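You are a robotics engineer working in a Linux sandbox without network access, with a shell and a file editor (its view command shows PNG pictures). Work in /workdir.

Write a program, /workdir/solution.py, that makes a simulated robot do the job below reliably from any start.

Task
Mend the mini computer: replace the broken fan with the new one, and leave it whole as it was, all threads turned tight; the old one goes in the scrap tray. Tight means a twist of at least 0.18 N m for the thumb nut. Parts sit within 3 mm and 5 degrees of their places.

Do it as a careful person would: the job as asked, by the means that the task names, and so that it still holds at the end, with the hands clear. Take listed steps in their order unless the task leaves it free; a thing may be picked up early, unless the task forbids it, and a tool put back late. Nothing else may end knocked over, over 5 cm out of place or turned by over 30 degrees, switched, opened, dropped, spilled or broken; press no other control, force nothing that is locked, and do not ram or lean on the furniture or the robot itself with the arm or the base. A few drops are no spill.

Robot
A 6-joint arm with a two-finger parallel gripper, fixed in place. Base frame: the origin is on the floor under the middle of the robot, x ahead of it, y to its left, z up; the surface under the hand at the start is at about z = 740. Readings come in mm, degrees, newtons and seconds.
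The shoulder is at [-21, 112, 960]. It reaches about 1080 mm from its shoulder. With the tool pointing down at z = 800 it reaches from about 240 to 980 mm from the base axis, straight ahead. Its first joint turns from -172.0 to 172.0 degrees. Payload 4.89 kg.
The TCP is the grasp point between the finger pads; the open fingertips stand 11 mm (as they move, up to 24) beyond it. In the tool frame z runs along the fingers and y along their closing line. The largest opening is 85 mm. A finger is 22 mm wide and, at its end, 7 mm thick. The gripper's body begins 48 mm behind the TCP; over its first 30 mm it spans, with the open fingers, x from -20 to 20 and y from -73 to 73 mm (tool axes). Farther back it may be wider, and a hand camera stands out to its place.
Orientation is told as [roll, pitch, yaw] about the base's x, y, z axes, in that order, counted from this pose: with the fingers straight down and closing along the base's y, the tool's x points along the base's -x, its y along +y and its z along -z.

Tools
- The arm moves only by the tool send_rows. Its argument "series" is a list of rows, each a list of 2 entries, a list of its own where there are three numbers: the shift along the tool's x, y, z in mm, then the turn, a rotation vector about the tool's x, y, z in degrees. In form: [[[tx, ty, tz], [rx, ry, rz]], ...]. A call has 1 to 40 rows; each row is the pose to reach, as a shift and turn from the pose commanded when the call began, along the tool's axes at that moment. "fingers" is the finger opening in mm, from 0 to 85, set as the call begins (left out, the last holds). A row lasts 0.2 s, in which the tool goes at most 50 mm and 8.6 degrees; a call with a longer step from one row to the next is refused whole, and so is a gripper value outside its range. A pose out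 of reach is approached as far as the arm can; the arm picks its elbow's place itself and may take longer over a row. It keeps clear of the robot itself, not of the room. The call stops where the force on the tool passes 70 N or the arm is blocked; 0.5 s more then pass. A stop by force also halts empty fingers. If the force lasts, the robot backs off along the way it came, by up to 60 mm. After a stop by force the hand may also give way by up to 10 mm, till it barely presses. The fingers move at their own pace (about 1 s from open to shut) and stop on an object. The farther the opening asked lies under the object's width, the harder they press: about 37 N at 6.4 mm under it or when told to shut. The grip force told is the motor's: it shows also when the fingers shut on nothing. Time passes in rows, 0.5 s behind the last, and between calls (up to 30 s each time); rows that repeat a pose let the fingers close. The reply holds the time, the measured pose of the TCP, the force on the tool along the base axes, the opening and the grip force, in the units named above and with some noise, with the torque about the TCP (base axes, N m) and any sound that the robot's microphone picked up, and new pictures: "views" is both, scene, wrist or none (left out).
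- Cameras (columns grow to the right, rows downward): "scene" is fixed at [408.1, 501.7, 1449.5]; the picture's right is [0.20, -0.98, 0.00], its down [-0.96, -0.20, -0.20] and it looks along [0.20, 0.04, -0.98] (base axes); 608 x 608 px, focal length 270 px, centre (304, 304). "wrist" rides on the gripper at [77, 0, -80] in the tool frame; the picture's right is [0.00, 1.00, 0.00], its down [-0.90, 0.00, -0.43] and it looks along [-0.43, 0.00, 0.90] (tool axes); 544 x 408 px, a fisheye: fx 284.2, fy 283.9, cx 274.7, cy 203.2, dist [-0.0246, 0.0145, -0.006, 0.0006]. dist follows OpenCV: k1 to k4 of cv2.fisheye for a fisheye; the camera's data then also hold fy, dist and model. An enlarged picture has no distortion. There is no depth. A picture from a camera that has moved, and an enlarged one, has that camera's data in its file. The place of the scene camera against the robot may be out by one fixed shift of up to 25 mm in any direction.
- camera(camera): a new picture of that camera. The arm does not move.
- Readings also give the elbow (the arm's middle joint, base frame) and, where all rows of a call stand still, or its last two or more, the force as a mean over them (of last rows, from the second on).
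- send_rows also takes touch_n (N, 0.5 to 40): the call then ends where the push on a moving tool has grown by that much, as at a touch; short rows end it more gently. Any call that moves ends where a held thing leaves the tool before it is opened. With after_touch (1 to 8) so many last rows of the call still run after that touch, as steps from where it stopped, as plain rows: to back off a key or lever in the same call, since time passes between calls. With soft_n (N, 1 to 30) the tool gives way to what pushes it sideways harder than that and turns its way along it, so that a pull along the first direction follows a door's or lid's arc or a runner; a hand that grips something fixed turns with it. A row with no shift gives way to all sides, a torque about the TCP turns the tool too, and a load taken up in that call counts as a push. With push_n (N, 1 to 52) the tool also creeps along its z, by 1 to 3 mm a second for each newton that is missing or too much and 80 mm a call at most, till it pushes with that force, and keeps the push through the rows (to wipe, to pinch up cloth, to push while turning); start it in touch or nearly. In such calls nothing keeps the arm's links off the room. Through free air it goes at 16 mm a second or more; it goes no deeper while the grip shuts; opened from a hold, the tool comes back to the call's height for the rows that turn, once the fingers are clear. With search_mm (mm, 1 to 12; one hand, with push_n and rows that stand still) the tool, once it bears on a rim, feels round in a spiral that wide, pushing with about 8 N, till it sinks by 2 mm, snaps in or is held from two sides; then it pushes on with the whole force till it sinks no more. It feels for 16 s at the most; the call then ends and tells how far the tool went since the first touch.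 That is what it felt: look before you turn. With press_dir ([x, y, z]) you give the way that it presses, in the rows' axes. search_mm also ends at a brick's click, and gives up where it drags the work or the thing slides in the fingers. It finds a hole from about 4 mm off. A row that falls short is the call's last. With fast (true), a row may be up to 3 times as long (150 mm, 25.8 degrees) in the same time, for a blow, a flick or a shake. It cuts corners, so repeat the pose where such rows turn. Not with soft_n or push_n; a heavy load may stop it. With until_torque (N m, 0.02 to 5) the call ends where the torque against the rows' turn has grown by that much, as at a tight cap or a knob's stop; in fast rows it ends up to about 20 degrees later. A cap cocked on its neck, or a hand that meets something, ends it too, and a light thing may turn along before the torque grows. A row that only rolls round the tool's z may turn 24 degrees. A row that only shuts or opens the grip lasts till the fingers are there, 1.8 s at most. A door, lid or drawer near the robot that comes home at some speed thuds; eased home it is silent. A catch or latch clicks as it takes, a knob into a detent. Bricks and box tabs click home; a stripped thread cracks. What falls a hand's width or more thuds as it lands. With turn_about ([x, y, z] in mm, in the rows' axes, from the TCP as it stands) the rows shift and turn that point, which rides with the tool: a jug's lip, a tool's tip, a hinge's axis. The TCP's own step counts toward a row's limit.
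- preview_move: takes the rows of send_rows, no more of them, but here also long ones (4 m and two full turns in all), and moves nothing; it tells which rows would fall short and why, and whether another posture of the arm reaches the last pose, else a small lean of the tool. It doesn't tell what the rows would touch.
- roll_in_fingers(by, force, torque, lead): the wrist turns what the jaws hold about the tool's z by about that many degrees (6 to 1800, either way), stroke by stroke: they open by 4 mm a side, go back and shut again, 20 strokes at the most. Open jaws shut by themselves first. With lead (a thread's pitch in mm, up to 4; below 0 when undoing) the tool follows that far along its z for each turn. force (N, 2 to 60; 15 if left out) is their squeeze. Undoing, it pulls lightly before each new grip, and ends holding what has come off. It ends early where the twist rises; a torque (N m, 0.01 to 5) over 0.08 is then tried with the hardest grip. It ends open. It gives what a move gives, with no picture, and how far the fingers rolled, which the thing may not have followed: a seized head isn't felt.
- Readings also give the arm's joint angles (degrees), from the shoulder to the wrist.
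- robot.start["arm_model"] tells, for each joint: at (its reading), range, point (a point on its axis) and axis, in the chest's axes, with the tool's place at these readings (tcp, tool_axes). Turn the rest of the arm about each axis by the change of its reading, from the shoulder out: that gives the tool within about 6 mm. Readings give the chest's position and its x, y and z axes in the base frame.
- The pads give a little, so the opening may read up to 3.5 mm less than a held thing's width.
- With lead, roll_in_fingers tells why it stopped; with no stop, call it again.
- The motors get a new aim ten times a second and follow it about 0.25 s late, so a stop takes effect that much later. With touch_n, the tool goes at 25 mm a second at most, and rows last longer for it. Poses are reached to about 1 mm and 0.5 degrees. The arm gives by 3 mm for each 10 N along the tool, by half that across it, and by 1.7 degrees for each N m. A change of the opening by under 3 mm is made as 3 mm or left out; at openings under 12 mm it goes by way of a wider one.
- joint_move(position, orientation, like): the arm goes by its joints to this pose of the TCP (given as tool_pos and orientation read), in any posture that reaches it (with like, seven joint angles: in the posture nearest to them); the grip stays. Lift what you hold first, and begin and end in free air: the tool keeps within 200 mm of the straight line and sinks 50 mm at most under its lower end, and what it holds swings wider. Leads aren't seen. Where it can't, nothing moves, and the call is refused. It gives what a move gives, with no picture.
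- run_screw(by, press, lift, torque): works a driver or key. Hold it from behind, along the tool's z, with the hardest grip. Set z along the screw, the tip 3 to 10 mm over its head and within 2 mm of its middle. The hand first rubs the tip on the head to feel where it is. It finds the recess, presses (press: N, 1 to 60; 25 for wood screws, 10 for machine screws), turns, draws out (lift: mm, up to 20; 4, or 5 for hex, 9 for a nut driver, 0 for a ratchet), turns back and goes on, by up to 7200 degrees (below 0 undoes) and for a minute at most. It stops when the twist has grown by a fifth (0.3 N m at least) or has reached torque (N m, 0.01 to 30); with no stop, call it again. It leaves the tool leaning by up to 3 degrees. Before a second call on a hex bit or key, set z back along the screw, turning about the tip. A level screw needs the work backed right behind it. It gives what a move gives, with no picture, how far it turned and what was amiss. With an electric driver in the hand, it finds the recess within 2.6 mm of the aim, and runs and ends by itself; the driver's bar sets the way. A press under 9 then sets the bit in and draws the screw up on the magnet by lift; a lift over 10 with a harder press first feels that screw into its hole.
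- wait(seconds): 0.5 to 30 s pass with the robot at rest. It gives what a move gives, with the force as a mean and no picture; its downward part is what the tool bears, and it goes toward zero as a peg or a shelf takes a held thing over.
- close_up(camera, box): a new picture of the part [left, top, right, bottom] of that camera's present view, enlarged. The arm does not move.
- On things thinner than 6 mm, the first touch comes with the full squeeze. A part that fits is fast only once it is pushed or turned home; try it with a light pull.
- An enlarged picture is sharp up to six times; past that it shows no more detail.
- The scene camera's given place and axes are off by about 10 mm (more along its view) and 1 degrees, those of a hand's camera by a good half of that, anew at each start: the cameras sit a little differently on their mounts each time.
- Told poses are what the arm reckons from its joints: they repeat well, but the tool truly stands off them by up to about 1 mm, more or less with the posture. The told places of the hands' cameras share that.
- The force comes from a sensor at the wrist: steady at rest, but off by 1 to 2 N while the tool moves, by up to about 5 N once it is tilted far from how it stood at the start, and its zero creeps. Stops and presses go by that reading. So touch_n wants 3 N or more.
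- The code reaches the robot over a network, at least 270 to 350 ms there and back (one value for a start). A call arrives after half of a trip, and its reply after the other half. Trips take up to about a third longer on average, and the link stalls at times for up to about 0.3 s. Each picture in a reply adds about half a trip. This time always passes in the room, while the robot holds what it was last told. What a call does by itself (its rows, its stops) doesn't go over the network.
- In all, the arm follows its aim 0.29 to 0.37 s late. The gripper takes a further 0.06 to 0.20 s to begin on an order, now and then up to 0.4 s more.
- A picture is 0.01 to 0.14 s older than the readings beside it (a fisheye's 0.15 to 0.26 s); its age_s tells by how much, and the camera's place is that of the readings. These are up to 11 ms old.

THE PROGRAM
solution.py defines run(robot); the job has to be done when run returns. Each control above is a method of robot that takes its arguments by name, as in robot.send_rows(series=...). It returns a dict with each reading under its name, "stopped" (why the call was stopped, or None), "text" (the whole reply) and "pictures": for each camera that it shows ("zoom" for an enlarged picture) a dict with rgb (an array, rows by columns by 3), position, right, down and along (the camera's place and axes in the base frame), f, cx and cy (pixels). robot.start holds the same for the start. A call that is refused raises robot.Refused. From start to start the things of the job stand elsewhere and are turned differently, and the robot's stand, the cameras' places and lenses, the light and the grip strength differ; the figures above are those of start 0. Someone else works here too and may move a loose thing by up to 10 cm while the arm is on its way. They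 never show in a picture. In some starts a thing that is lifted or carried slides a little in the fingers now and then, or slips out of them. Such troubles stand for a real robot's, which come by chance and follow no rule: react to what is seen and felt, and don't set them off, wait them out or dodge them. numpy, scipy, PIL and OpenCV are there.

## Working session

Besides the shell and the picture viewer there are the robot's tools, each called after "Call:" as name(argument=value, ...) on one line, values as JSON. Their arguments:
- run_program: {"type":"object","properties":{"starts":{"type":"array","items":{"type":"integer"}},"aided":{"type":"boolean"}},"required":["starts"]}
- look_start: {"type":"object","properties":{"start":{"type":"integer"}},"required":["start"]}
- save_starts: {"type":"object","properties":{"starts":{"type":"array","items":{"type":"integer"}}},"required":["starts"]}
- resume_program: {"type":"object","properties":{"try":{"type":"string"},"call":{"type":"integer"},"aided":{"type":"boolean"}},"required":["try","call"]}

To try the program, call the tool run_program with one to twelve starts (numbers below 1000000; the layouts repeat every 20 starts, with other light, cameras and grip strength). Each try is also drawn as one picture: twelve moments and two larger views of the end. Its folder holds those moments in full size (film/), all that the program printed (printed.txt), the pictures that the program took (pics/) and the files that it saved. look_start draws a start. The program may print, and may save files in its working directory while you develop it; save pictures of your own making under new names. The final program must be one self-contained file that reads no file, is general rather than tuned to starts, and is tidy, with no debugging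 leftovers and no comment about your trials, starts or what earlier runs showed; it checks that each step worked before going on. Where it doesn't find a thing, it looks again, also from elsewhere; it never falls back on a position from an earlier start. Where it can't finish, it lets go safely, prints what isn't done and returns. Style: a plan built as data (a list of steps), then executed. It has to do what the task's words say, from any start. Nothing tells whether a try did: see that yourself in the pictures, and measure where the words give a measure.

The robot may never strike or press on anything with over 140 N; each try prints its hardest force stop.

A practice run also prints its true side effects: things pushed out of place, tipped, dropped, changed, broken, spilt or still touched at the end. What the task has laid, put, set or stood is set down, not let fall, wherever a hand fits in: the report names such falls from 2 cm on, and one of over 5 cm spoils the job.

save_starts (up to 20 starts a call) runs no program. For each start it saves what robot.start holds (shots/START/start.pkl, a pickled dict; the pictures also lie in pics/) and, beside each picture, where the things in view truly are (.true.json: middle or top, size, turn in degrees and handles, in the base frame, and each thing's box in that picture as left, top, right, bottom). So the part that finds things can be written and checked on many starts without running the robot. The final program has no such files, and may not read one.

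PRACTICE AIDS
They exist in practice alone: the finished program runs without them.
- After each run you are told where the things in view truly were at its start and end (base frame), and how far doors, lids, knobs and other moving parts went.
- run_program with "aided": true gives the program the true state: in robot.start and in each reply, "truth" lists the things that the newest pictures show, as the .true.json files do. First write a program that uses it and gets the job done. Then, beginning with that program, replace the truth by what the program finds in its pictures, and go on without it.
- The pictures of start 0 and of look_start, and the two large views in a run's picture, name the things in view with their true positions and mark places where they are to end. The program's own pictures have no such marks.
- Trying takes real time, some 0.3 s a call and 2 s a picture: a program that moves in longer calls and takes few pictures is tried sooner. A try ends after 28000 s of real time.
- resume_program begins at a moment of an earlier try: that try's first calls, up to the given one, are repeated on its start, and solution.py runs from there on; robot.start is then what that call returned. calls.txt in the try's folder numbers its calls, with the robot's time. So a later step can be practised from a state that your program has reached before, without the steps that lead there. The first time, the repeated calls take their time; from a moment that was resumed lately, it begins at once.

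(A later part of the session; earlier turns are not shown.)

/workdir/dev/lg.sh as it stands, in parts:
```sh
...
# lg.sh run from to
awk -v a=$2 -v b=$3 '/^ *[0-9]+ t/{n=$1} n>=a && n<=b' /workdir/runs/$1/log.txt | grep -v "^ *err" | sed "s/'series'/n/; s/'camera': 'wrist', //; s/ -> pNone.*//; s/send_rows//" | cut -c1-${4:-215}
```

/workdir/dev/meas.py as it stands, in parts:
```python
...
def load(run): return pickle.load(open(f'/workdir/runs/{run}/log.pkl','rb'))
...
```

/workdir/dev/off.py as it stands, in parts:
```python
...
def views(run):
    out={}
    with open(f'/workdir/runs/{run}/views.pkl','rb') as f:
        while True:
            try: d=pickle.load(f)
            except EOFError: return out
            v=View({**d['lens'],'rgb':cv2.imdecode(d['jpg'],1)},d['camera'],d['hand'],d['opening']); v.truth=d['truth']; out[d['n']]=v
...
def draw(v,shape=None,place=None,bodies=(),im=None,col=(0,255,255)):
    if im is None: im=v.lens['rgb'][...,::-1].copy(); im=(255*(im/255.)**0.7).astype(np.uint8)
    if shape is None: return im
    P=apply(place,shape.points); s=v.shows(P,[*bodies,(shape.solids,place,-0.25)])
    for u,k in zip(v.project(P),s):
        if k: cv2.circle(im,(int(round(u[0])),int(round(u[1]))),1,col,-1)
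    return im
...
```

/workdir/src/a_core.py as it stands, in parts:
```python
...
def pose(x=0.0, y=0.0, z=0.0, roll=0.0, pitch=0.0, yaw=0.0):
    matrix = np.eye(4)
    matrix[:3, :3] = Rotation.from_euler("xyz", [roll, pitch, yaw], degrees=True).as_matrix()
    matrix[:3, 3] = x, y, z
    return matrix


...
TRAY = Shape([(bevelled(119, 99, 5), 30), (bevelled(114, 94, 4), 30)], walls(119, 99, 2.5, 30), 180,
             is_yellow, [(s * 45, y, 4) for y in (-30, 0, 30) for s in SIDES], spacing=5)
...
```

View /workdir/runs/020_start6/film.png

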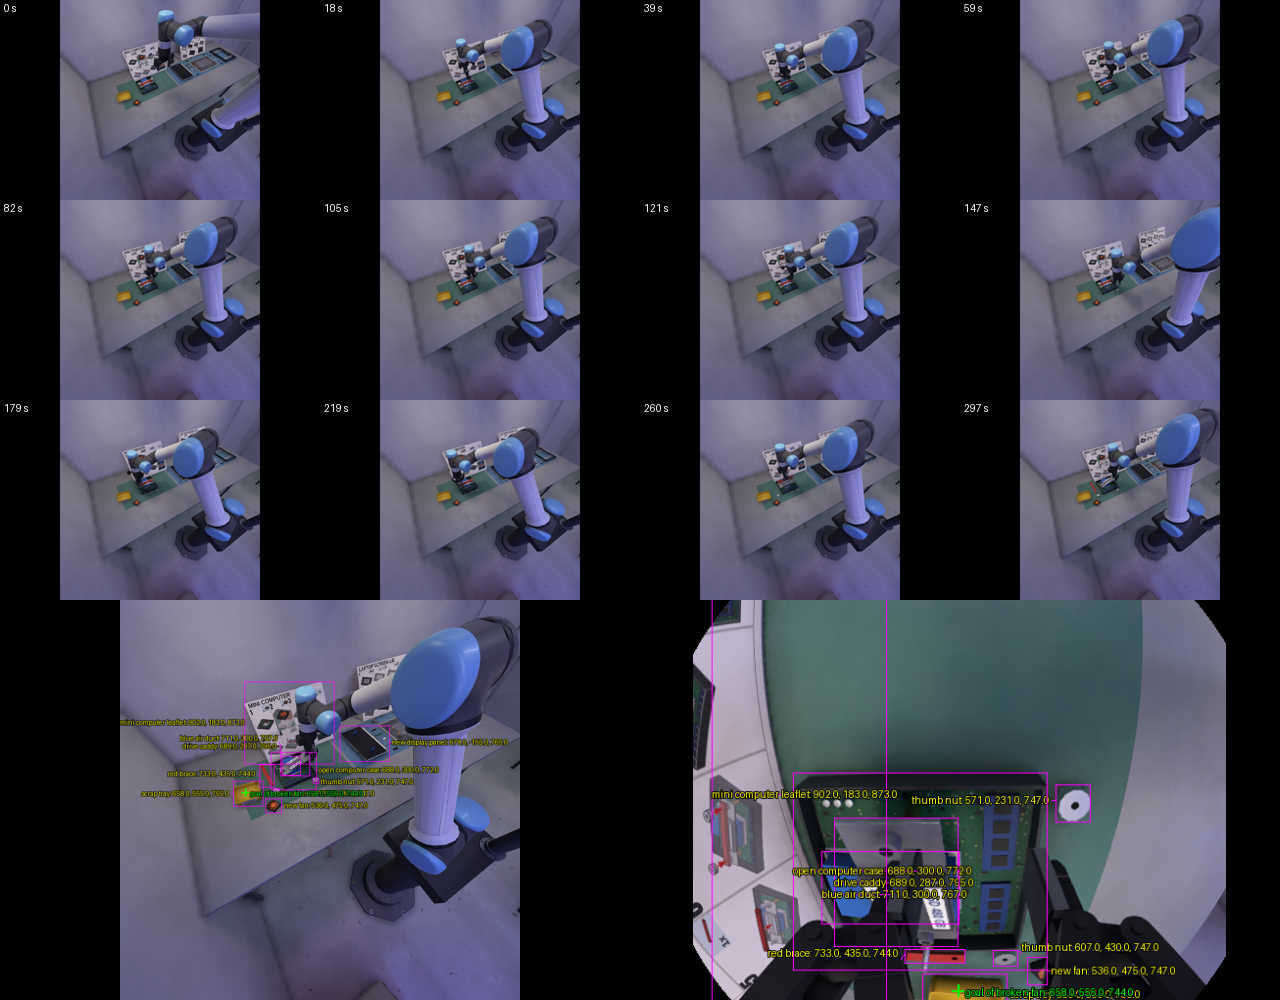

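```bash
cd /workdir && python3 - <<'E'
import json,glob
for s in range(20):
    d={}
    for f in glob.glob(f'shots/{s}/pics/*.true.json'):
        for t in json.load(open(f))['things']:
            if 'centre' in t: d[t['name']]=t
    c=d.get('open computer case',{}).get('centre')
    if not c: print(s,'no case',list(d)); continue
    print(s,c[:2],{k:(int(v['centre'][0]-c[0]),int(v['centre'][1]-c[1]),v['yaw']) for k,v in d.items() if k not in('open computer case','drive caddy','red brace','blue air duct','thumb nut','broken fan','mini computer leaflet')})
E
grep -n "#####" runs/020_start14/log.txt | sed -n 12,15p; awk '/##### fit the air duct/{p=1} /##### fit the drive caddy/{p=0} p' runs/020_start14/log.txt | grep -v "^ *err" | sed "s/'series'/n/; s/send_rows//" | cut -c1-230 | tail -32
```

```text
0 [638.0, 250.0] {'new fan': (-62, 179, 66.0), 'scrap tray': (70, 230, -90.0)}
1 [738.0, 250.0] {'new fan': (-162, 146, -157.0)}
2 no case ['new fan', 'drive caddy', 'red brace', 'blue air duct', 'thumb nut', 'new display panel']
3 no case ['new fan', 'drive caddy', 'red brace', 'blue air duct', 'thumb nut']
4 no case ['new fan', 'drive caddy', 'red brace', 'blue air duct', 'thumb nut']
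5 no case ['new fan', 'drive caddy', 'red brace', 'blue air duct', 'thumb nut']
6 [688.0, 300.0] {'new fan': (-152, 175, 120.0)}
7 no case ['new fan', 'drive caddy', 'red brace', 'blue air duct', 'thumb nut', 'new display panel']
8 [638.0, 200.0] {'new fan': (-114, 138, -100.0), 'scrap tray': (70, 230, -90.0)}
9 no case ['new fan', 'drive caddy', 'red brace', 'blue air duct', 'thumb nut']
10 [638.0, 250.0] {'new fan': (-91, 201, -69.0)}
11 [688.0, 200.0] {'new fan': (-128, 206, 36.0)}
12 no case ['new fan', 'drive caddy', 'red brace', 'blue air duct', 'thumb nut']
13 no case ['new fan', 'drive caddy', 'red brace', 'blue air duct', 'thumb nut']
14 no case ['new fan', 'drive caddy', 'red brace', 'blue air duct', 'thumb nut']
15 no case ['new fan', 'drive caddy', 'red brace', 'blue air duct', 'thumb nut', 'new display panel']
16 no case ['new fan', 'drive caddy', 'red brace', 'blue air duct', 'thumb nut']
17 [638.0, 350.0] {'new fan': (-67, 196, 129.0), 'new display panel': (-10, -455, 0.0)}
18 [638.0, 200.0] {'new fan': (-166, 212, -49.0), 'new display panel': (-10, -455, 0.0)}
19 no case ['new fan', 'drive caddy', 'red brace', 'blue air duct', 'thumb nut']
467:##### fit the air duct
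541:##### fit the drive caddy
585:##### fit the brace
628:##### screw on the right thumb nut
      refine DUCT [660.06, 351.01, 785.74, 0.11, 0.01, 0.44] 1.0 hand: [0.06, -0.22, -24.76, -0.19, 0.01, 0.24]
      refine DUCT [660.07, 351.04, 785.74, 0.3, -0.0, 0.45] 1.0 hand: [0.07, -0.19, -24.76, -0.0, 0.0, 0.25]
 203 t463.9  {n: 4, 'end': [0.0, -0.0, 7.6, 0.0, -0.0, 0.0]} -> p[660.0, 351.0, 802.8] o[0.3, 0.0, 0.2] F[-0.5, -0.6, 0.3] T[0.06, -0.08, 0.0] w58.8 g37.3 j19.0 
 204 t465.3  {n: 2, 'end': [-0.1, -0.2, 1.2, 0.2, -0.0, 0.2]} -> p[660.5, 350.4, 801.6] o[-0.2, 0.1, -0.2] F[-1.1, -0.1, 0.7] T[0.0, -0.16, -0.01] w58.8 g36.9 j19.4 
 205 t466.9  {n: 2, 'end': [0.3, 0.2, 1.2, -0.1, -0.1, -0.1]} -> p[660.4, 350.3, 800.7] o[-0.2, 0.1, -0.2] F[-0.9, -0.3, 0.7] T[0.04, -0.12, -0.01] w58.8 g36.3 j19.4 
 206 t470.2  {n: 16, 'touch_n': 3, 'end': [0.0, 0.0, 20.5, -0.0, 0.0, 0.0]} -> p[659.7, 350.4, 787.8] o[-0.2, 0.1, -0.2] F[-0.5, -0.7, 1.6] T[0.12, -0.09, 0.0] w58.8 g36.8 j19.4 stopped in row 12: the force on the tool changed by 
 207 t471.9  {n: 7, 'touch_n': 5, 'end': [0.0, 0.0, 7.9, -0.0, 0.0, 0.0]} -> p[659.9, 350.4, 787.8] o[-0.1, 0.1, -0.2] F[0.1, -0.6, 2.6] T[0.11, -0.04, -0.01] w58.8 g36.7 j19.4 stopped in row 4: the force on the tool changed by as
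 208 t473.8  {n: 7, 'touch_n': 7, 'end': [0.0, 0.0, 7.9, -0.0, 0.0, 0.0]} -> p[659.9, 350.5, 787.8] o[-0.1, 0.1, -0.2] F[0.2, -0.5, 2.7] T[0.11, -0.01, 0.0] w58.8 g37.1 j19.4 stopped in row 5: the force on the tool changed by as m
TROUBLE Trouble('the air duct stopped 4.9 mm over its seat')
 209 t478.2  {n: 17, 'touch_n': 5, 'end': [-0.1, -0.1, -68.4, -0.0, 0.0, 0.0]} -> p[659.6, 350.2, 856.1] o[-0.2, 0.1, -0.2] F[-0.9, -0.3, 0.2] T[0.04, -0.13, -0.02] w58.8 g36.6 j19.4 
 210 t480.1  {n: 4, 'end': [-0.2, -0.1, 0.0, -0.1, 0.1, -0.1]} -> p[659.6, 350.2, 856.1] o[-0.2, 0.1, -0.2] F[-0.9, -0.4, 0.2] T[0.05, -0.13, -0.02] w58.8 g36.6 j19.4 
 211 tNone close_up {'camera': 'wrist', 'box': [107, 49, 432, 285]} -> pNone oNone FNone TNone wNone gNone j0 
        true blue air duct (660.0, 350.0, 836.0) -90.0 0
      refine CASE [637.13, 350.42, 740.16, 0.0, -0.0, 0.13] 0.99 hand: [-22.27, 0.55, -115.98, 0.2, -0.1, 0.33]
 212 tNone close_up {'camera': 'wrist', 'box': [156, 124, 369, 356]} -> pNone oNone FNone TNone wNone gNone j0 
      refine DUCT [659.54, 349.91, 827.54, -0.17, 0.32, -0.04] 0.98 hand: [-0.01, -0.19, -28.56, 0.03, 0.22, 0.16]
      refine DUCT [659.66, 349.87, 827.47, -0.2, 0.11, -0.02] 0.98 hand: [0.11, -0.23, -28.63, 0.0, 0.01, 0.18]
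 213 t483.2  {n: 5, 'end': [0.3, -0.1, 41.9, -0.0, -0.0, -0.0]} -> p[659.5, 350.1, 814.4] o[-0.2, 0.1, -0.2] F[-0.1, -0.6, 0.4] T[0.08, -0.02, 0.02] w58.8 g36.5 j19.4 
 214 tNone close_up {'camera': 'wrist', 'box': [160, 123, 366, 350]} -> pNone oNone FNone TNone wNone gNone j0 
        true blue air duct (660.0, 350.0, 792.0) -90.0 0
      refine DUCT [659.37, 349.83, 783.04, -0.16, 0.47, -0.02] 0.99 hand: [-0.07, -0.16, -31.36, 0.04, 0.37, 0.18]
      refine DUCT [659.56, 349.82, 783.04, -0.2, 0.11, -0.02] 0.9 hand: [0.11, -0.17, -31.36, 0.0, 0.01, 0.18]
 215 t485.7  {n: 4, 'end': [-0.0, -0.1, 4.9, -0.0, 0.0, -0.0]} -> p[659.6, 350.3, 809.3] o[-0.2, 0.1, -0.2] F[-0.6, -0.2, 0.9] T[0.02, -0.09, 0.0] w58.8 g36.6 j19.4 
 216 t487.1  {n: 2, 'end': [-0.1, 0.2, 1.1, -0.1, -0.1, -0.1]} -> p[659.5, 350.0, 808.2] o[0.0, -0.1, 0.2] F[-0.7, -0.7, 0.4] T[0.1, -0.1, 0.0] w58.8 g36.9 j19.0 
 217 t488.6  {n: 2, 'end': [-0.2, 0.4, 1.2, -0.0, 0.1, 0.2]} -> p[660.3, 350.8, 806.7] o[0.0, -0.1, 0.2] F[-1.0, -1.0, 0.5] T[0.14, -0.15, 0.01] w58.8 g37.1 j19.0 
 218 t492.6  {n: 16, 'touch_n': 3, 'end': [0.0, -0.1, 20.6, -0.0, -0.0, -0.0]} -> p[660.1, 350.2, 791.0] o[0.0, -0.1, 0.2] F[-0.3, -0.3, 1.0] T[0.07, -0.05, 0.0] w58.8 g37.2 j19.0 stopped in row 16: the force on the tool changed b
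 219 t494.3  {n: 4, 'touch_n': 5, 'end': [0.0, -0.0, 4.5, -0.0, -0.0, -0.0]} -> p[660.1, 350.9, 790.9] o[0.0, -0.1, 0.2] F[-1.1, -0.7, 1.3] T[0.08, -0.17, 0.01] w58.8 g36.9 j19.0 stopped in row 4: the force on the tool changed by 
 220 t496.1  {n: 4, 'touch_n': 7, 'end': [0.0, -0.0, 4.4, -0.0, -0.0, -0.0]} -> p[660.1, 350.9, 790.9] o[0.0, -0.1, 0.2] F[-0.7, -0.2, 1.7] T[0.01, -0.12, 0.0] w58.8 g37.3 j19.1 stopped in row 4: the force on the tool changed by a
 221 t498.7  {n: 8, 'touch_n': 24, 'end': [0.0, -0.0, 10.0, -0.0, -0.0, -0.0]} -> p[660.6, 351.1, 790.1] o[0.0, -0.1, 0.2] F[-5.2, -2.2, 20.5] T[-0.01, 0.1, 0.04] w58.8 g37.2 j19.0 
 222 t501.3  {n: 1, 'fingers': 69.0, 'end': [0.0, 0.0, 0.0, -0.0, -0.0, -0.0]} -> p[660.3, 351.1, 790.6] o[0.0, -0.1, 0.2] F[-1.04, -0.53, 0.9] T[0.06, -0.17, 0.0] w69.2 g0.0 j19.0 
 223 t505.5  {n: 16, 'touch_n': 5, 'end': [-0.0, 0.2, -75.3, -0.0, -0.0, -0.0]} -> p[659.9, 350.8, 855.5] o[0.0, -0.1, 0.2] F[-0.6, -0.3, 0.3] T[0.04, -0.07, -0.02] w69.2 g0.1 j19.0 
===== fit the air duct state 223 mount [-74.77, 3.53, 79.31, 154.37, -0.11, 90.14] bench 740.16 case [637.13, 350.42, 740.16, 0.0, 0.0, 0.13]
```

```bash
cd /workdir && for r in runs/019_start[234] runs/020_start{7,9,10,12,13,14,15,16}; do echo $r; awk '/##### fit the air duct/{p=1} /##### fit the drive caddy/{p=0} p' $r/log.txt | grep -B3 -A1 "'touch_n': 24" | grep -v "^ *err" | sed "s/'series'/n/; s/send_rows//; s/'end': \[[^]]*\]//; s/ T\[.*\] w/ w/" | cut -c1-190;  awk '/##### fit the air duct/{p=1} /##### fit the drive caddy/{p=0} p' $r/log.txt | grep "refine DUCT" | tail -1 | sed 's/.*hand/hand/'; done 2>&1 | cut -c1-200; echo; awk '/##### take off the air duct/{p=1} /##### put the broken/{p=0} p' runs/020_start14/log.txt | grep -v "^ *err" | sed "s/'series'/n/; s/send_rows//"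 | cut -c1-200 | sed -n 10,18p
```

```text
runs/019_start2
 214 t474.7  {n: 16, 'touch_n': 3, } -> p[710.7, 351.0, 785.0] o[0.2, 0.2, 0.3] F[-0.3, -0.7, 1.0] w58.8 g29.7 j17.5 stopped in row 15: the force on the tool changed by as much as was ask
 215 t476.4  {n: 4, 'touch_n': 5, } -> p[710.8, 351.0, 785.0] o[0.2, 0.2, 0.3] F[-0.3, -0.8, 1.1] w58.8 g29.1 j17.5 stopped in row 4: the force on the tool changed by as much as was aske
 216 t478.3  {n: 4, 'touch_n': 7, } -> p[710.8, 351.0, 785.0] o[0.2, 0.2, 0.3] F[-0.5, -1.1, 1.6] w58.8 g28.7 j17.5 stopped in row 4: the force on the tool changed by as much as was aske
 217 t480.9  {n: 8, 'touch_n': 24, } -> p[710.8, 351.0, 783.8] o[0.2, 0.3, 0.4] F[-5.9, -2.4, 20.6] w58.8 g29.1 j17.4 heard: snap 
hand: [-0.15, -0.24, -25.58, -0.0, -0.01, 0.12]
runs/019_start3
 241 t526.3  {n: 16, 'touch_n': 3, } -> p[760.6, 301.2, 785.4] o[-0.1, 0.1, 0.4] F[-0.6, -0.4, 0.1] w58.8 g35.8 j12.8 stopped in row 15: the force on the tool changed by as much as was ask
 242 t528.0  {n: 4, 'touch_n': 5, } -> p[760.7, 301.2, 785.3] o[-0.1, 0.1, 0.4] F[-0.6, -0.5, 0.9] w58.8 g36.0 j12.8 stopped in row 4: the force on the tool changed by as much as was aske
 243 t529.9  {n: 4, 'touch_n': 7, } -> p[760.7, 301.2, 785.3] o[-0.1, 0.1, 0.4] F[-0.2, -0.5, 0.7] w58.8 g36.0 j12.8 stopped in row 4: the force on the tool changed by as much as was aske
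 244 t532.8  {n: 8, 'touch_n': 24, } -> p[760.8, 300.8, 784.0] o[-0.1, 0.0, 0.5] F[-0.8, -0.5, 0.5] w58.8 g35.8 j12.7 heard: snap stopped in row 8: the force on the tool changed by as much a
 245 t534.1  {n: 1, 'fingers': 69.0, } -> p[760.8, 300.8, 784.0] o[-0.1, 0.0, 0.5] F[-0.35, -0.58, -0.07] w69.2 g0.0 j12.7 
hand: [-0.17, 0.18, -25.66, 0.0, -0.01, -0.02]
runs/019_start4
 213 t466.6  {n: 16, 'touch_n': 3, } -> p[760.5, 200.2, 784.0] o[0.1, 0.0, 0.3] F[-1.4, 0.3, 0.7] w58.8 g34.5 j5.0 stopped in row 15: the force on the tool changed by as much as was ask
 214 t468.4  {n: 4, 'touch_n': 5, } -> p[760.5, 200.2, 784.0] o[0.1, 0.0, 0.3] F[-1.4, 0.5, 1.3] w58.8 g34.6 j5.0 stopped in row 4: the force on the tool changed by as much as was aske
 215 t470.3  {n: 4, 'touch_n': 7, } -> p[760.5, 200.1, 784.0] o[0.1, 0.0, 0.3] F[-1.1, 0.6, 1.2] w58.8 g34.7 j5.0 stopped in row 4: the force on the tool changed by as much as was aske
 216 t472.8  {n: 8, 'touch_n': 24, } -> p[760.7, 200.5, 782.8] o[0.1, 0.1, 0.2] F[-4.2, 3.0, 19.0] w58.8 g34.5 j5.1 heard: snap 
hand: [0.18, -0.22, -24.5, -0.0, 0.0, -0.02]
runs/020_start7
 216 t466.2  {n: 16, 'touch_n': 3, } -> p[660.8, 250.7, 783.7] o[0.1, 0.3, 0.0] F[-0.2, 0.2, -0.8] w58.8 g32.0 j10.7 stopped in row 15: the force on the tool changed by as much as was ask
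 217 t467.9  {n: 4, 'touch_n': 5, } -> p[660.7, 250.8, 783.7] o[0.1, 0.3, 0.0] F[0.2, -0.1, -0.5] w58.8 g31.3 j10.7 stopped in row 4: the force on the tool changed by as much as was aske
 218 t469.8  {n: 4, 'touch_n': 7, } -> p[660.8, 250.8, 783.7] o[0.1, 0.3, 0.0] F[0.1, 0.1, -0.1] w58.8 g32.0 j10.7 stopped in row 4: the force on the tool changed by as much as was aske
 219 t472.3  {n: 8, 'touch_n': 24, } -> p[660.8, 250.5, 782.3] o[0.2, 0.1, 0.1] F[-3.9, -2.6, 19.6] w58.8 g32.1 j10.6 heard: snap 
hand: [-0.12, -0.22, -24.31, 0.0, -0.0, 0.09]
runs/020_start9
 209 t469.4  {n: 16, 'touch_n': 3, } -> p[659.9, 300.2, 784.3] o[0.0, 0.0, -0.2] F[0.7, -1.2, 0.3] w58.9 g37.9 j15.3 stopped in row 15: the force on the tool changed by as much as was ask
 210 t471.2  {n: 4, 'touch_n': 5, } -> p[659.9, 300.2, 784.3] o[0.0, 0.0, -0.2] F[0.9, -1.2, 0.4] w58.9 g37.4 j15.3 stopped in row 4: the force on the tool changed by as much as was aske
 211 t473.1  {n: 4, 'touch_n': 7, } -> p[660.0, 300.3, 784.3] o[0.0, 0.0, -0.2] F[0.6, -1.2, 0.7] w58.9 g37.9 j15.3 stopped in row 4: the force on the tool changed by as much as was aske
 212 t475.7  {n: 8, 'touch_n': 24, } -> p[660.0, 300.1, 783.0] o[0.0, 0.2, -0.2] F[-3.0, -4.4, 21.9] w58.9 g37.5 j15.2 heard: snap 
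hand: [0.85, -0.03, -25.02, 0.0, 0.01, -0.03]
runs/020_start10
 210 t458.0  {n: 16, 'touch_n': 3, } -> p[661.1, 249.9, 784.5] o[-0.3, 0.1, 0.0] F[0.3, 0.1, 1.4] w58.7 g38.7 j10.8 stopped in row 15: the force on the tool changed by as much as was ask
 211 t459.7  {n: 4, 'touch_n': 5, } -> p[661.1, 249.9, 784.5] o[-0.3, 0.1, 0.1] F[-0.2, 0.4, 1.5] w58.7 g38.4 j10.8 stopped in row 4: the force on the tool changed by as much as was aske
 212 t461.5  {n: 4, 'touch_n': 7, } -> p[661.1, 249.9, 784.5] o[-0.3, 0.1, 0.1] F[0.2, 0.4, 1.4] w58.7 g38.5 j10.8 stopped in row 4: the force on the tool changed by as much as was aske
 213 t464.0  {n: 8, 'touch_n': 24, } -> p[661.1, 249.9, 783.3] o[-0.2, 0.2, 0.1] F[-0.7, -1.1, 20.2] w58.7 g38.8 j10.7 heard: snap 
hand: [-0.07, 0.01, -25.43, 0.0, 0.0, 0.08]
runs/020_start12
 220 t484.1  {n: 16, 'touch_n': 3, } -> p[660.1, 350.9, 783.9] o[0.5, 0.2, 0.2] F[0.7, -1.2, 0.1] w58.9 g28.1 j18.8 stopped in row 15: the force on the tool changed by as much as was ask
 221 t485.8  {n: 4, 'touch_n': 5, } -> p[660.1, 350.9, 783.9] o[0.5, 0.2, 0.2] F[0.7, -0.9, 0.6] w58.9 g27.8 j18.8 stopped in row 4: the force on the tool changed by as much as was aske
 222 t487.7  {n: 4, 'touch_n': 7, } -> p[660.2, 350.9, 783.9] o[0.5, 0.2, 0.2] F[0.7, -1.0, 0.7] w58.9 g28.9 j18.8 stopped in row 4: the force on the tool changed by as much as was aske
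 223 t490.3  {n: 8, 'touch_n': 24, } -> p[660.2, 350.7, 782.5] o[0.5, 0.1, 0.2] F[-7.5, -6.1, 22.1] w58.9 g28.3 j18.8 heard: snap 
hand: [0.09, -0.14, -24.72, -0.43, -0.18, -0.22]
runs/020_start13
 217 t478.1  {n: 16, 'touch_n': 3, } -> p[660.7, 249.7, 783.8] o[0.1, 0.0, 0.1] F[-0.7, -1.1, 0.7] w58.8 g28.4 j10.5 stopped in row 15: the force on the tool changed by as much as was ask
 218 t479.7  {n: 4, 'touch_n': 5, } -> p[660.8, 249.7, 783.8] o[0.1, 0.0, 0.1] F[-0.4, -1.1, 1.3] w58.8 g28.4 j10.5 stopped in row 4: the force on the tool changed by as much as was aske
 219 t481.6  {n: 4, 'touch_n': 7, } -> p[660.8, 249.6, 783.8] o[0.1, 0.0, 0.1] F[-0.7, -1.2, 1.3] w58.8 g28.4 j10.5 stopped in row 4: the force on the tool changed by as much as was aske
 220 t484.1  {n: 8, 'touch_n': 24, } -> p[660.7, 249.4, 782.5] o[0.0, 0.1, 0.2] F[-8.7, -3.0, 22.3] w58.8 g28.2 j10.5 heard: snap 
hand: [1.04, -0.09, -24.49, 0.0, 0.01, 0.03]
runs/020_start14
 218 t492.6  {n: 16, 'touch_n': 3, } -> p[660.1, 350.2, 791.0] o[0.0, -0.1, 0.2] F[-0.3, -0.3, 1.0] w58.8 g37.2 j19.0 stopped in row 16: the force on the tool changed by as much as was ask
 219 t494.3  {n: 4, 'touch_n': 5, } -> p[660.1, 350.9, 790.9] o[0.0, -0.1, 0.2] F[-1.1, -0.7, 1.3] w58.8 g36.9 j19.0 stopped in row 4: the force on the tool changed by as much as was aske
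 220 t496.1  {n: 4, 'touch_n': 7, } -> p[660.1, 350.9, 790.9] o[0.0, -0.1, 0.2] F[-0.7, -0.2, 1.7] w58.8 g37.3 j19.1 stopped in row 4: the force on the tool changed by as much as was aske
 221 t498.7  {n: 8, 'touch_n': 24, } -> p[660.6, 351.1, 790.1] o[0.0, -0.1, 0.2] F[-5.2, -2.2, 20.5] w58.8 g37.2 j19.0 
hand: [0.11, -0.17, -31.36, 0.0, 0.01, 0.18]
runs/020_start15
 212 t475.4  {n: 16, 'touch_n': 3, } -> p[659.0, 300.5, 783.8] o[0.0, 0.0, -0.2] F[0.7, -0.1, 0.9] w58.8 g31.9 j15.2 stopped in row 15: the force on the tool changed by as much as was ask
 213 t477.2  {n: 4, 'touch_n': 5, } -> p[659.1, 300.5, 783.8] o[0.1, 0.0, -0.2] F[0.4, 0.2, 1.5] w58.8 g31.9 j15.2 stopped in row 4: the force on the tool changed by as much as was aske
 214 t479.1  {n: 4, 'touch_n': 7, } -> p[659.1, 300.5, 783.8] o[0.1, 0.0, -0.2] F[0.4, 0.2, 1.2] w58.8 g31.5 j15.2 stopped in row 4: the force on the tool changed by as much as was aske
 215 t481.7  {n: 8, 'touch_n': 24, } -> p[659.4, 299.9, 782.1] o[0.1, 0.1, -0.2] F[-2.5, 0.1, 21.1] w58.8 g31.8 j15.2 heard: snap 
hand: [0.18, 0.13, -24.66, -0.0, 0.0, -0.03]
runs/020_start16
 209 t463.9  {n: 16, 'touch_n': 3, } -> p[761.4, 250.5, 785.3] o[0.0, 0.0, 0.2] F[-0.1, -0.2, 0.7] w58.8 g27.5 j9.1 stopped in row 16: the force on the tool changed by as much as was ask
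 210 t465.6  {n: 4, 'touch_n': 5, } -> p[761.4, 250.5, 785.3] o[0.0, 0.0, 0.2] F[0.0, -0.1, 0.9] w58.8 g27.9 j9.1 stopped in row 4: the force on the tool changed by as much as was aske
 211 t467.6  {n: 4, 'touch_n': 7, } -> p[761.4, 250.6, 785.3] o[0.0, 0.0, 0.2] F[0.0, -0.1, 0.9] w58.8 g27.9 j9.1 stopped in row 4: the force on the tool changed by as much as was aske
 212 t470.1  {n: 8, 'touch_n': 24, } -> p[761.7, 250.2, 783.7] o[0.0, 0.0, 0.2] F[-7.4, -1.1, 20.3] w58.8 g28.6 j9.1 heard: snap 
hand: [-0.64, 0.01, -25.69, -0.0, 0.01, -0.01]

 139 t334.2  {n: 2, 'end': [-0.1, 0.0, 1.6, -0.0, 0.1, 0.2]} -> p[660.0, 350.7, 814.1] o[0.0, -0.1, -0.1] F[-0.7, -0.7, 0.9] T[0.1, -0.08, 0.0] w69.2 g0.1 j19.3 
 140 t335.7  {n: 2, 'end': [0.1, -0.1, 1.1, -0.0, 0.1, -0.1]} -> p[659.8, 350.8, 813.0] o[0.0, -0.1, -0.1] F[-0.8, -0.3, 0.8] T[0.05, -0.11, -0.01] w69.2 g0.1 j19.3 
 141 t338.5  {n: 9, 'touch_n': 4, 'end': [-0.1, -0.0, 30.0, -0.0, 0.0, -0.0]} -> p[660.3, 350.8, 782.8] o[0.0, -0.1, -0.1] F[-0.4, 0.1, 1.0] T[-0.02, -0.05, 0.0] w69.2 g0.1 j19.3 
 142 t340.4  {n: 1, 'fingers': 49.0, 'end': [0.0, 0.0, 0.0, -0.0, 0.0, -0.0]} -> p[660.3, 350.7, 782.9] o[0.0, -0.1, -0.1] F[-0.44, -0.39, 1.22] T[-0.04, -0.05, -0.01] w58.8 g34.7 j19.3 
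 143 t341.8  {n: 2, 'end': [0.0, 0.0, -3.0, -0.0, 0.0, -0.0]} -> p[660.2, 350.6, 785.7] o[0.0, -0.1, -0.1] F[-1.0, 0.2, 0.3] T[-0.05, -0.12, -0.02] w58.8 g35.3 j19.3 heard: pop 
 144 t343.3  {n: 2, 'end': [0.0, 0.0, -1.5, -0.0, 0.0, -0.0]} -> p[660.2, 350.6, 787.9] o[0.0, -0.1, -0.1] F[-0.6, 0.1, 0.4] T[-0.03, -0.07, -0.03] w58.8 g35.0 j19.3 
 145 t347.7  {n: 17, 'touch_n': 5, 'end': [0.2, 0.0, -69.0, -0.0, 0.0, -0.0]} -> p[659.6, 350.7, 856.3] o[0.0, -0.1, -0.1] F[-1.0, -0.3, 0.2] T[0.03, -0.14, -0.02] w58.8 g34.6 j19.3 
 146 t350.2  {n: 7, 'end': [0.8, -147.3, -0.0, 0.0, -0.1, 0.1]} -> p[659.2, 203.3, 856.4] o[0.0, -0.1, -0.1] F[-0.9, 0.2, 0.1] T[-0.02, -0.13, -0.01] w58.8 g35.0 j6.6 
 147 tNone close_up {'camera': 'wrist', 'box': [156, 123, 370, 355]} -> pNone oNone FNone TNone wNone gNone j0 
```

```bash
cd /workdir && grep -n "refine TRAY\|TROUBLE" runs/020_start12/log.txt | tail -22 | cut -c1-170; grep -h "true scrap tray" runs/019_start*/log.txt runs/020_start*/log.txt | sort | uniq -c | sort -k1nr | head -30; awk '/##### put the broken/{p=1} /##### fit the new/{p=0} p' runs/020_start12/log.txt | grep -B1 -A1 "close_up" | grep -v "^ *err"| cut -c1-200 | sed -n 8,24p
```

```text
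401:      refine TRAY [672.18, 328.02, 739.81, 0.0, 0.0, -88.71] 0.49 hand: [43.88, -198.29, -140.04, 0.0, 0.1, -88.91]
406:      refine TRAY [713.13, 507.98, 739.81, -0.0, 0.0, 87.46] 0.54 hand: [186.08, -14.42, -139.92, 0.0, -0.1, 87.26]
407:      refine TRAY [688.21, 513.48, 739.81, 0.0, -0.0, 76.67] 0.86 hand: [161.18, -8.83, -139.91, 0.02, -0.1, 76.47]
408:      refine TRAY [680.57, 525.2, 739.81, 0.0, 0.0, -13.25] 0.95 hand: [153.58, 2.91, -139.89, 0.1, 0.02, -13.45]
409:      refine TRAY [704.59, 509.85, 739.81, -0.0, -0.0, 77.55] 0.6 hand: [177.55, -12.52, -139.91, 0.02, -0.1, 77.35]
410:      refine TRAY [713.67, 529.53, 739.81, -0.0, 0.0, 87.81] 0.51 hand: [186.69, 7.12, -139.88, 0.0, -0.1, 87.61]
411:      refine TRAY [712.85, 498.8, 739.81, -0.0, 0.0, 87.06] 0.53 hand: [185.77, -23.61, -139.93, 0.01, -0.1, 86.86]
412:TROUBLE Trouble('the tray was not where it had been')
419:      refine TRAY [678.16, 523.28, 739.81, 0.0, -0.0, -13.08] 0.5 hand: [-3.0, 2.37, -116.19, 0.1, 0.1, -89.88]
426:      refine TRAY [661.35, 343.27, 739.81, -0.0, -0.0, 0.51] 0.54 hand: [31.34, -183.21, -138.94, -0.2, -0.2, 0.51]
427:      refine TRAY [649.58, 342.11, 739.81, -0.0, 0.0, -1.5] 0.36 hand: [19.57, -184.37, -138.98, -0.19, -0.2, -1.5]
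428:      refine TRAY [709.32, 522.99, 739.81, 0.0, 0.0, 0.0] 0.0 hand: [79.31, -3.49, -139.41, -0.2, -0.2, 0.0]
429:      refine TRAY [608.06, 385.81, 739.81, 0.0, 0.0, -88.9] 0.35 hand: [-21.96, -140.68, -139.28, 0.2, -0.2, -88.9]
430:      refine TRAY [672.29, 526.22, 739.81, 0.0, 0.0, -15.03] 0.54 hand: [42.28, -0.27, -139.55, -0.14, -0.24, -15.03]
435:      refine TRAY [704.0, 519.12, 739.81, -0.0, 0.0, -5.73] 0.46 hand: [176.95, -2.29, -139.79, 0.21, -0.08, -5.73]
436:      refine TRAY [688.17, 513.36, 739.81, 0.0, -0.0, 76.51] 0.85 hand: [161.12, -8.05, -139.84, -0.05, -0.22, 76.51]
437:      refine TRAY [678.8, 525.55, 739.81, 0.0, -0.0, -13.13] 0.99 hand: [151.74, 4.14, -139.81, 0.22, -0.05, -13.13]
438:      refine TRAY [701.37, 505.41, 739.81, -0.0, 0.0, 92.6] 0.49 hand: [174.32, -16.01, -139.85, -0.11, -0.2, 92.6]
439:      refine TRAY [603.47, 509.92, 739.81, 0.0, 0.0, 90.0] 0.0 hand: [76.41, -11.49, -140.0, -0.1, -0.2, 90.0]
440:      refine TRAY [678.14, 520.31, 739.81, 0.0, 0.0, -7.99] 0.55 hand: [151.09, -1.1, -139.83, 0.21, -0.07, -7.99]
441:TROUBLE Trouble('the tray was not where it had been')
448:      refine TRAY [679.03, 525.67, 739.81, 0.0, -0.0, -13.19] 0.59 hand: [-1.34, -0.56, -115.88, -0.2, 0.0, -89.79]
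      2         true scrap tray (708.0, 480.0, 755.0) -90.0 0
      2         true scrap tray (808.0, 530.0, 755.0) -90.0 0
      1         true scrap tray (530.0, 556.0, 755.0) 34.0 0
      1         true scrap tray (658.0, 555.0, 755.0) -99.0 0
      1         true scrap tray (661.0, 514.0, 755.0) 28.0 0
      1         true scrap tray (671.0, 411.0, 755.0) -172.0 0
      1         true scrap tray (671.0, 528.0, 755.0) -170.0 0
      1         true scrap tray (680.0, 525.0, 755.0) 167.0 0
      1         true scrap tray (708.0, 430.0, 755.0) -90.0 0
      1         true scrap tray (708.0, 530.0, 755.0) -90.0 0
      1         true scrap tray (758.0, 430.0, 755.0) -90.0 0
      1         true scrap tray (774.0, 431.0, 755.0) 77.0 0
      1         true scrap tray (808.0, 430.0, 755.0) -90.0 0
      1         true scrap tray (808.0, 480.0, 755.0) -90.0 0
        true broken fan (679.0, 527.0, 837.0) -13.0 0
--
 171 tNone close_up {'camera': 'wrist', 'box': [148, 94, 386, 272]} -> pNone oNone FNone TNone wNone gNone j0 
        true broken fan (682.0, 526.0, 837.0) -13.0 0
--
 179 tNone close_up {'camera': 'wrist', 'box': [146, 94, 385, 272]} -> pNone oNone FNone TNone wNone gNone j0 
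        true broken fan (680.0, 526.0, 833.0) -14.0 1
      refine TRAY [679.03, 525.67, 739.81, 0.0, -0.0, -13.19] 0.59 hand: [-1.34, -0.56, -115.88, -0.2, 0.0, -89.79]
 180 tNone close_up {'camera': 'wrist', 'box': [188, 192, 343, 316]} -> pNone oNone FNone TNone wNone gNone j0 
      refine OLD_FAN [678.76, 527.03, 824.46, -0.09, 0.66, 76.6] 0.81 hand: [0.22, 0.01, -31.24, -0.09, 0.86, 0.0]
```

```bash
cd /workdir/dev && cat view.py && cat > /tmp/a.py <<'E'
import sys; sys.path.insert(0,'/workdir/dev')
from off import *
V=views('020_start12'); print([k for k in V if 160<k<182])
ks=[k for k in V if 165<k<180]
ims=[]
for k in (ks[0],ks[1],171,179):
    v=V[k]; ims.append(cv2.resize(draw(v,TRAY,pose(679.5,525.3,739.8,yaw=-13.2)),(544,408)))
cv2.imwrite('/tmp/m.png',np.vstack([np.hstack(ims[:2]),np.hstack(ims[2:])]))
E
python3 /tmp/a.py
```

```text
import pickle,sys,cv2,numpy as np
def mont(ims,tags,out,cols,cell=544):
    rows=(len(ims)+cols-1)//cols
    M=np.zeros((rows*cell,cols*cell,3),np.uint8)
    for k,i in enumerate(ims):
        s=cell/max(i.shape[:2]); 
        i=cv2.resize(i,None,fx=s,fy=s,interpolation=cv2.INTER_AREA)[:cell,:cell].copy() if s!=1 else i.copy()
        cv2.putText(i,tags[k],(4,14),0,0.5,(0,255,255),1)
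        M[k//cols*cell:k//cols*cell+i.shape[0],k%cols*cell:k%cols*cell+i.shape[1]]=i
    cv2.imwrite(out,M)
if __name__=='__main__':
    L=pickle.load(open(sys.argv[1],'rb'))
    if len(sys.argv)==2: print([(i,l['tag']) for i,l in enumerate(L)])
    else:
        idx=[int(x) for x in sys.argv[4:]]
        mont([L[i]['pic']['rgb'][...,::-1] for i in idx],[f"{i} {L[i]['tag']}" for i in idx],sys.argv[2],int(sys.argv[3]))
[163, 166, 168, 171, 174, 176, 179, 180]
```

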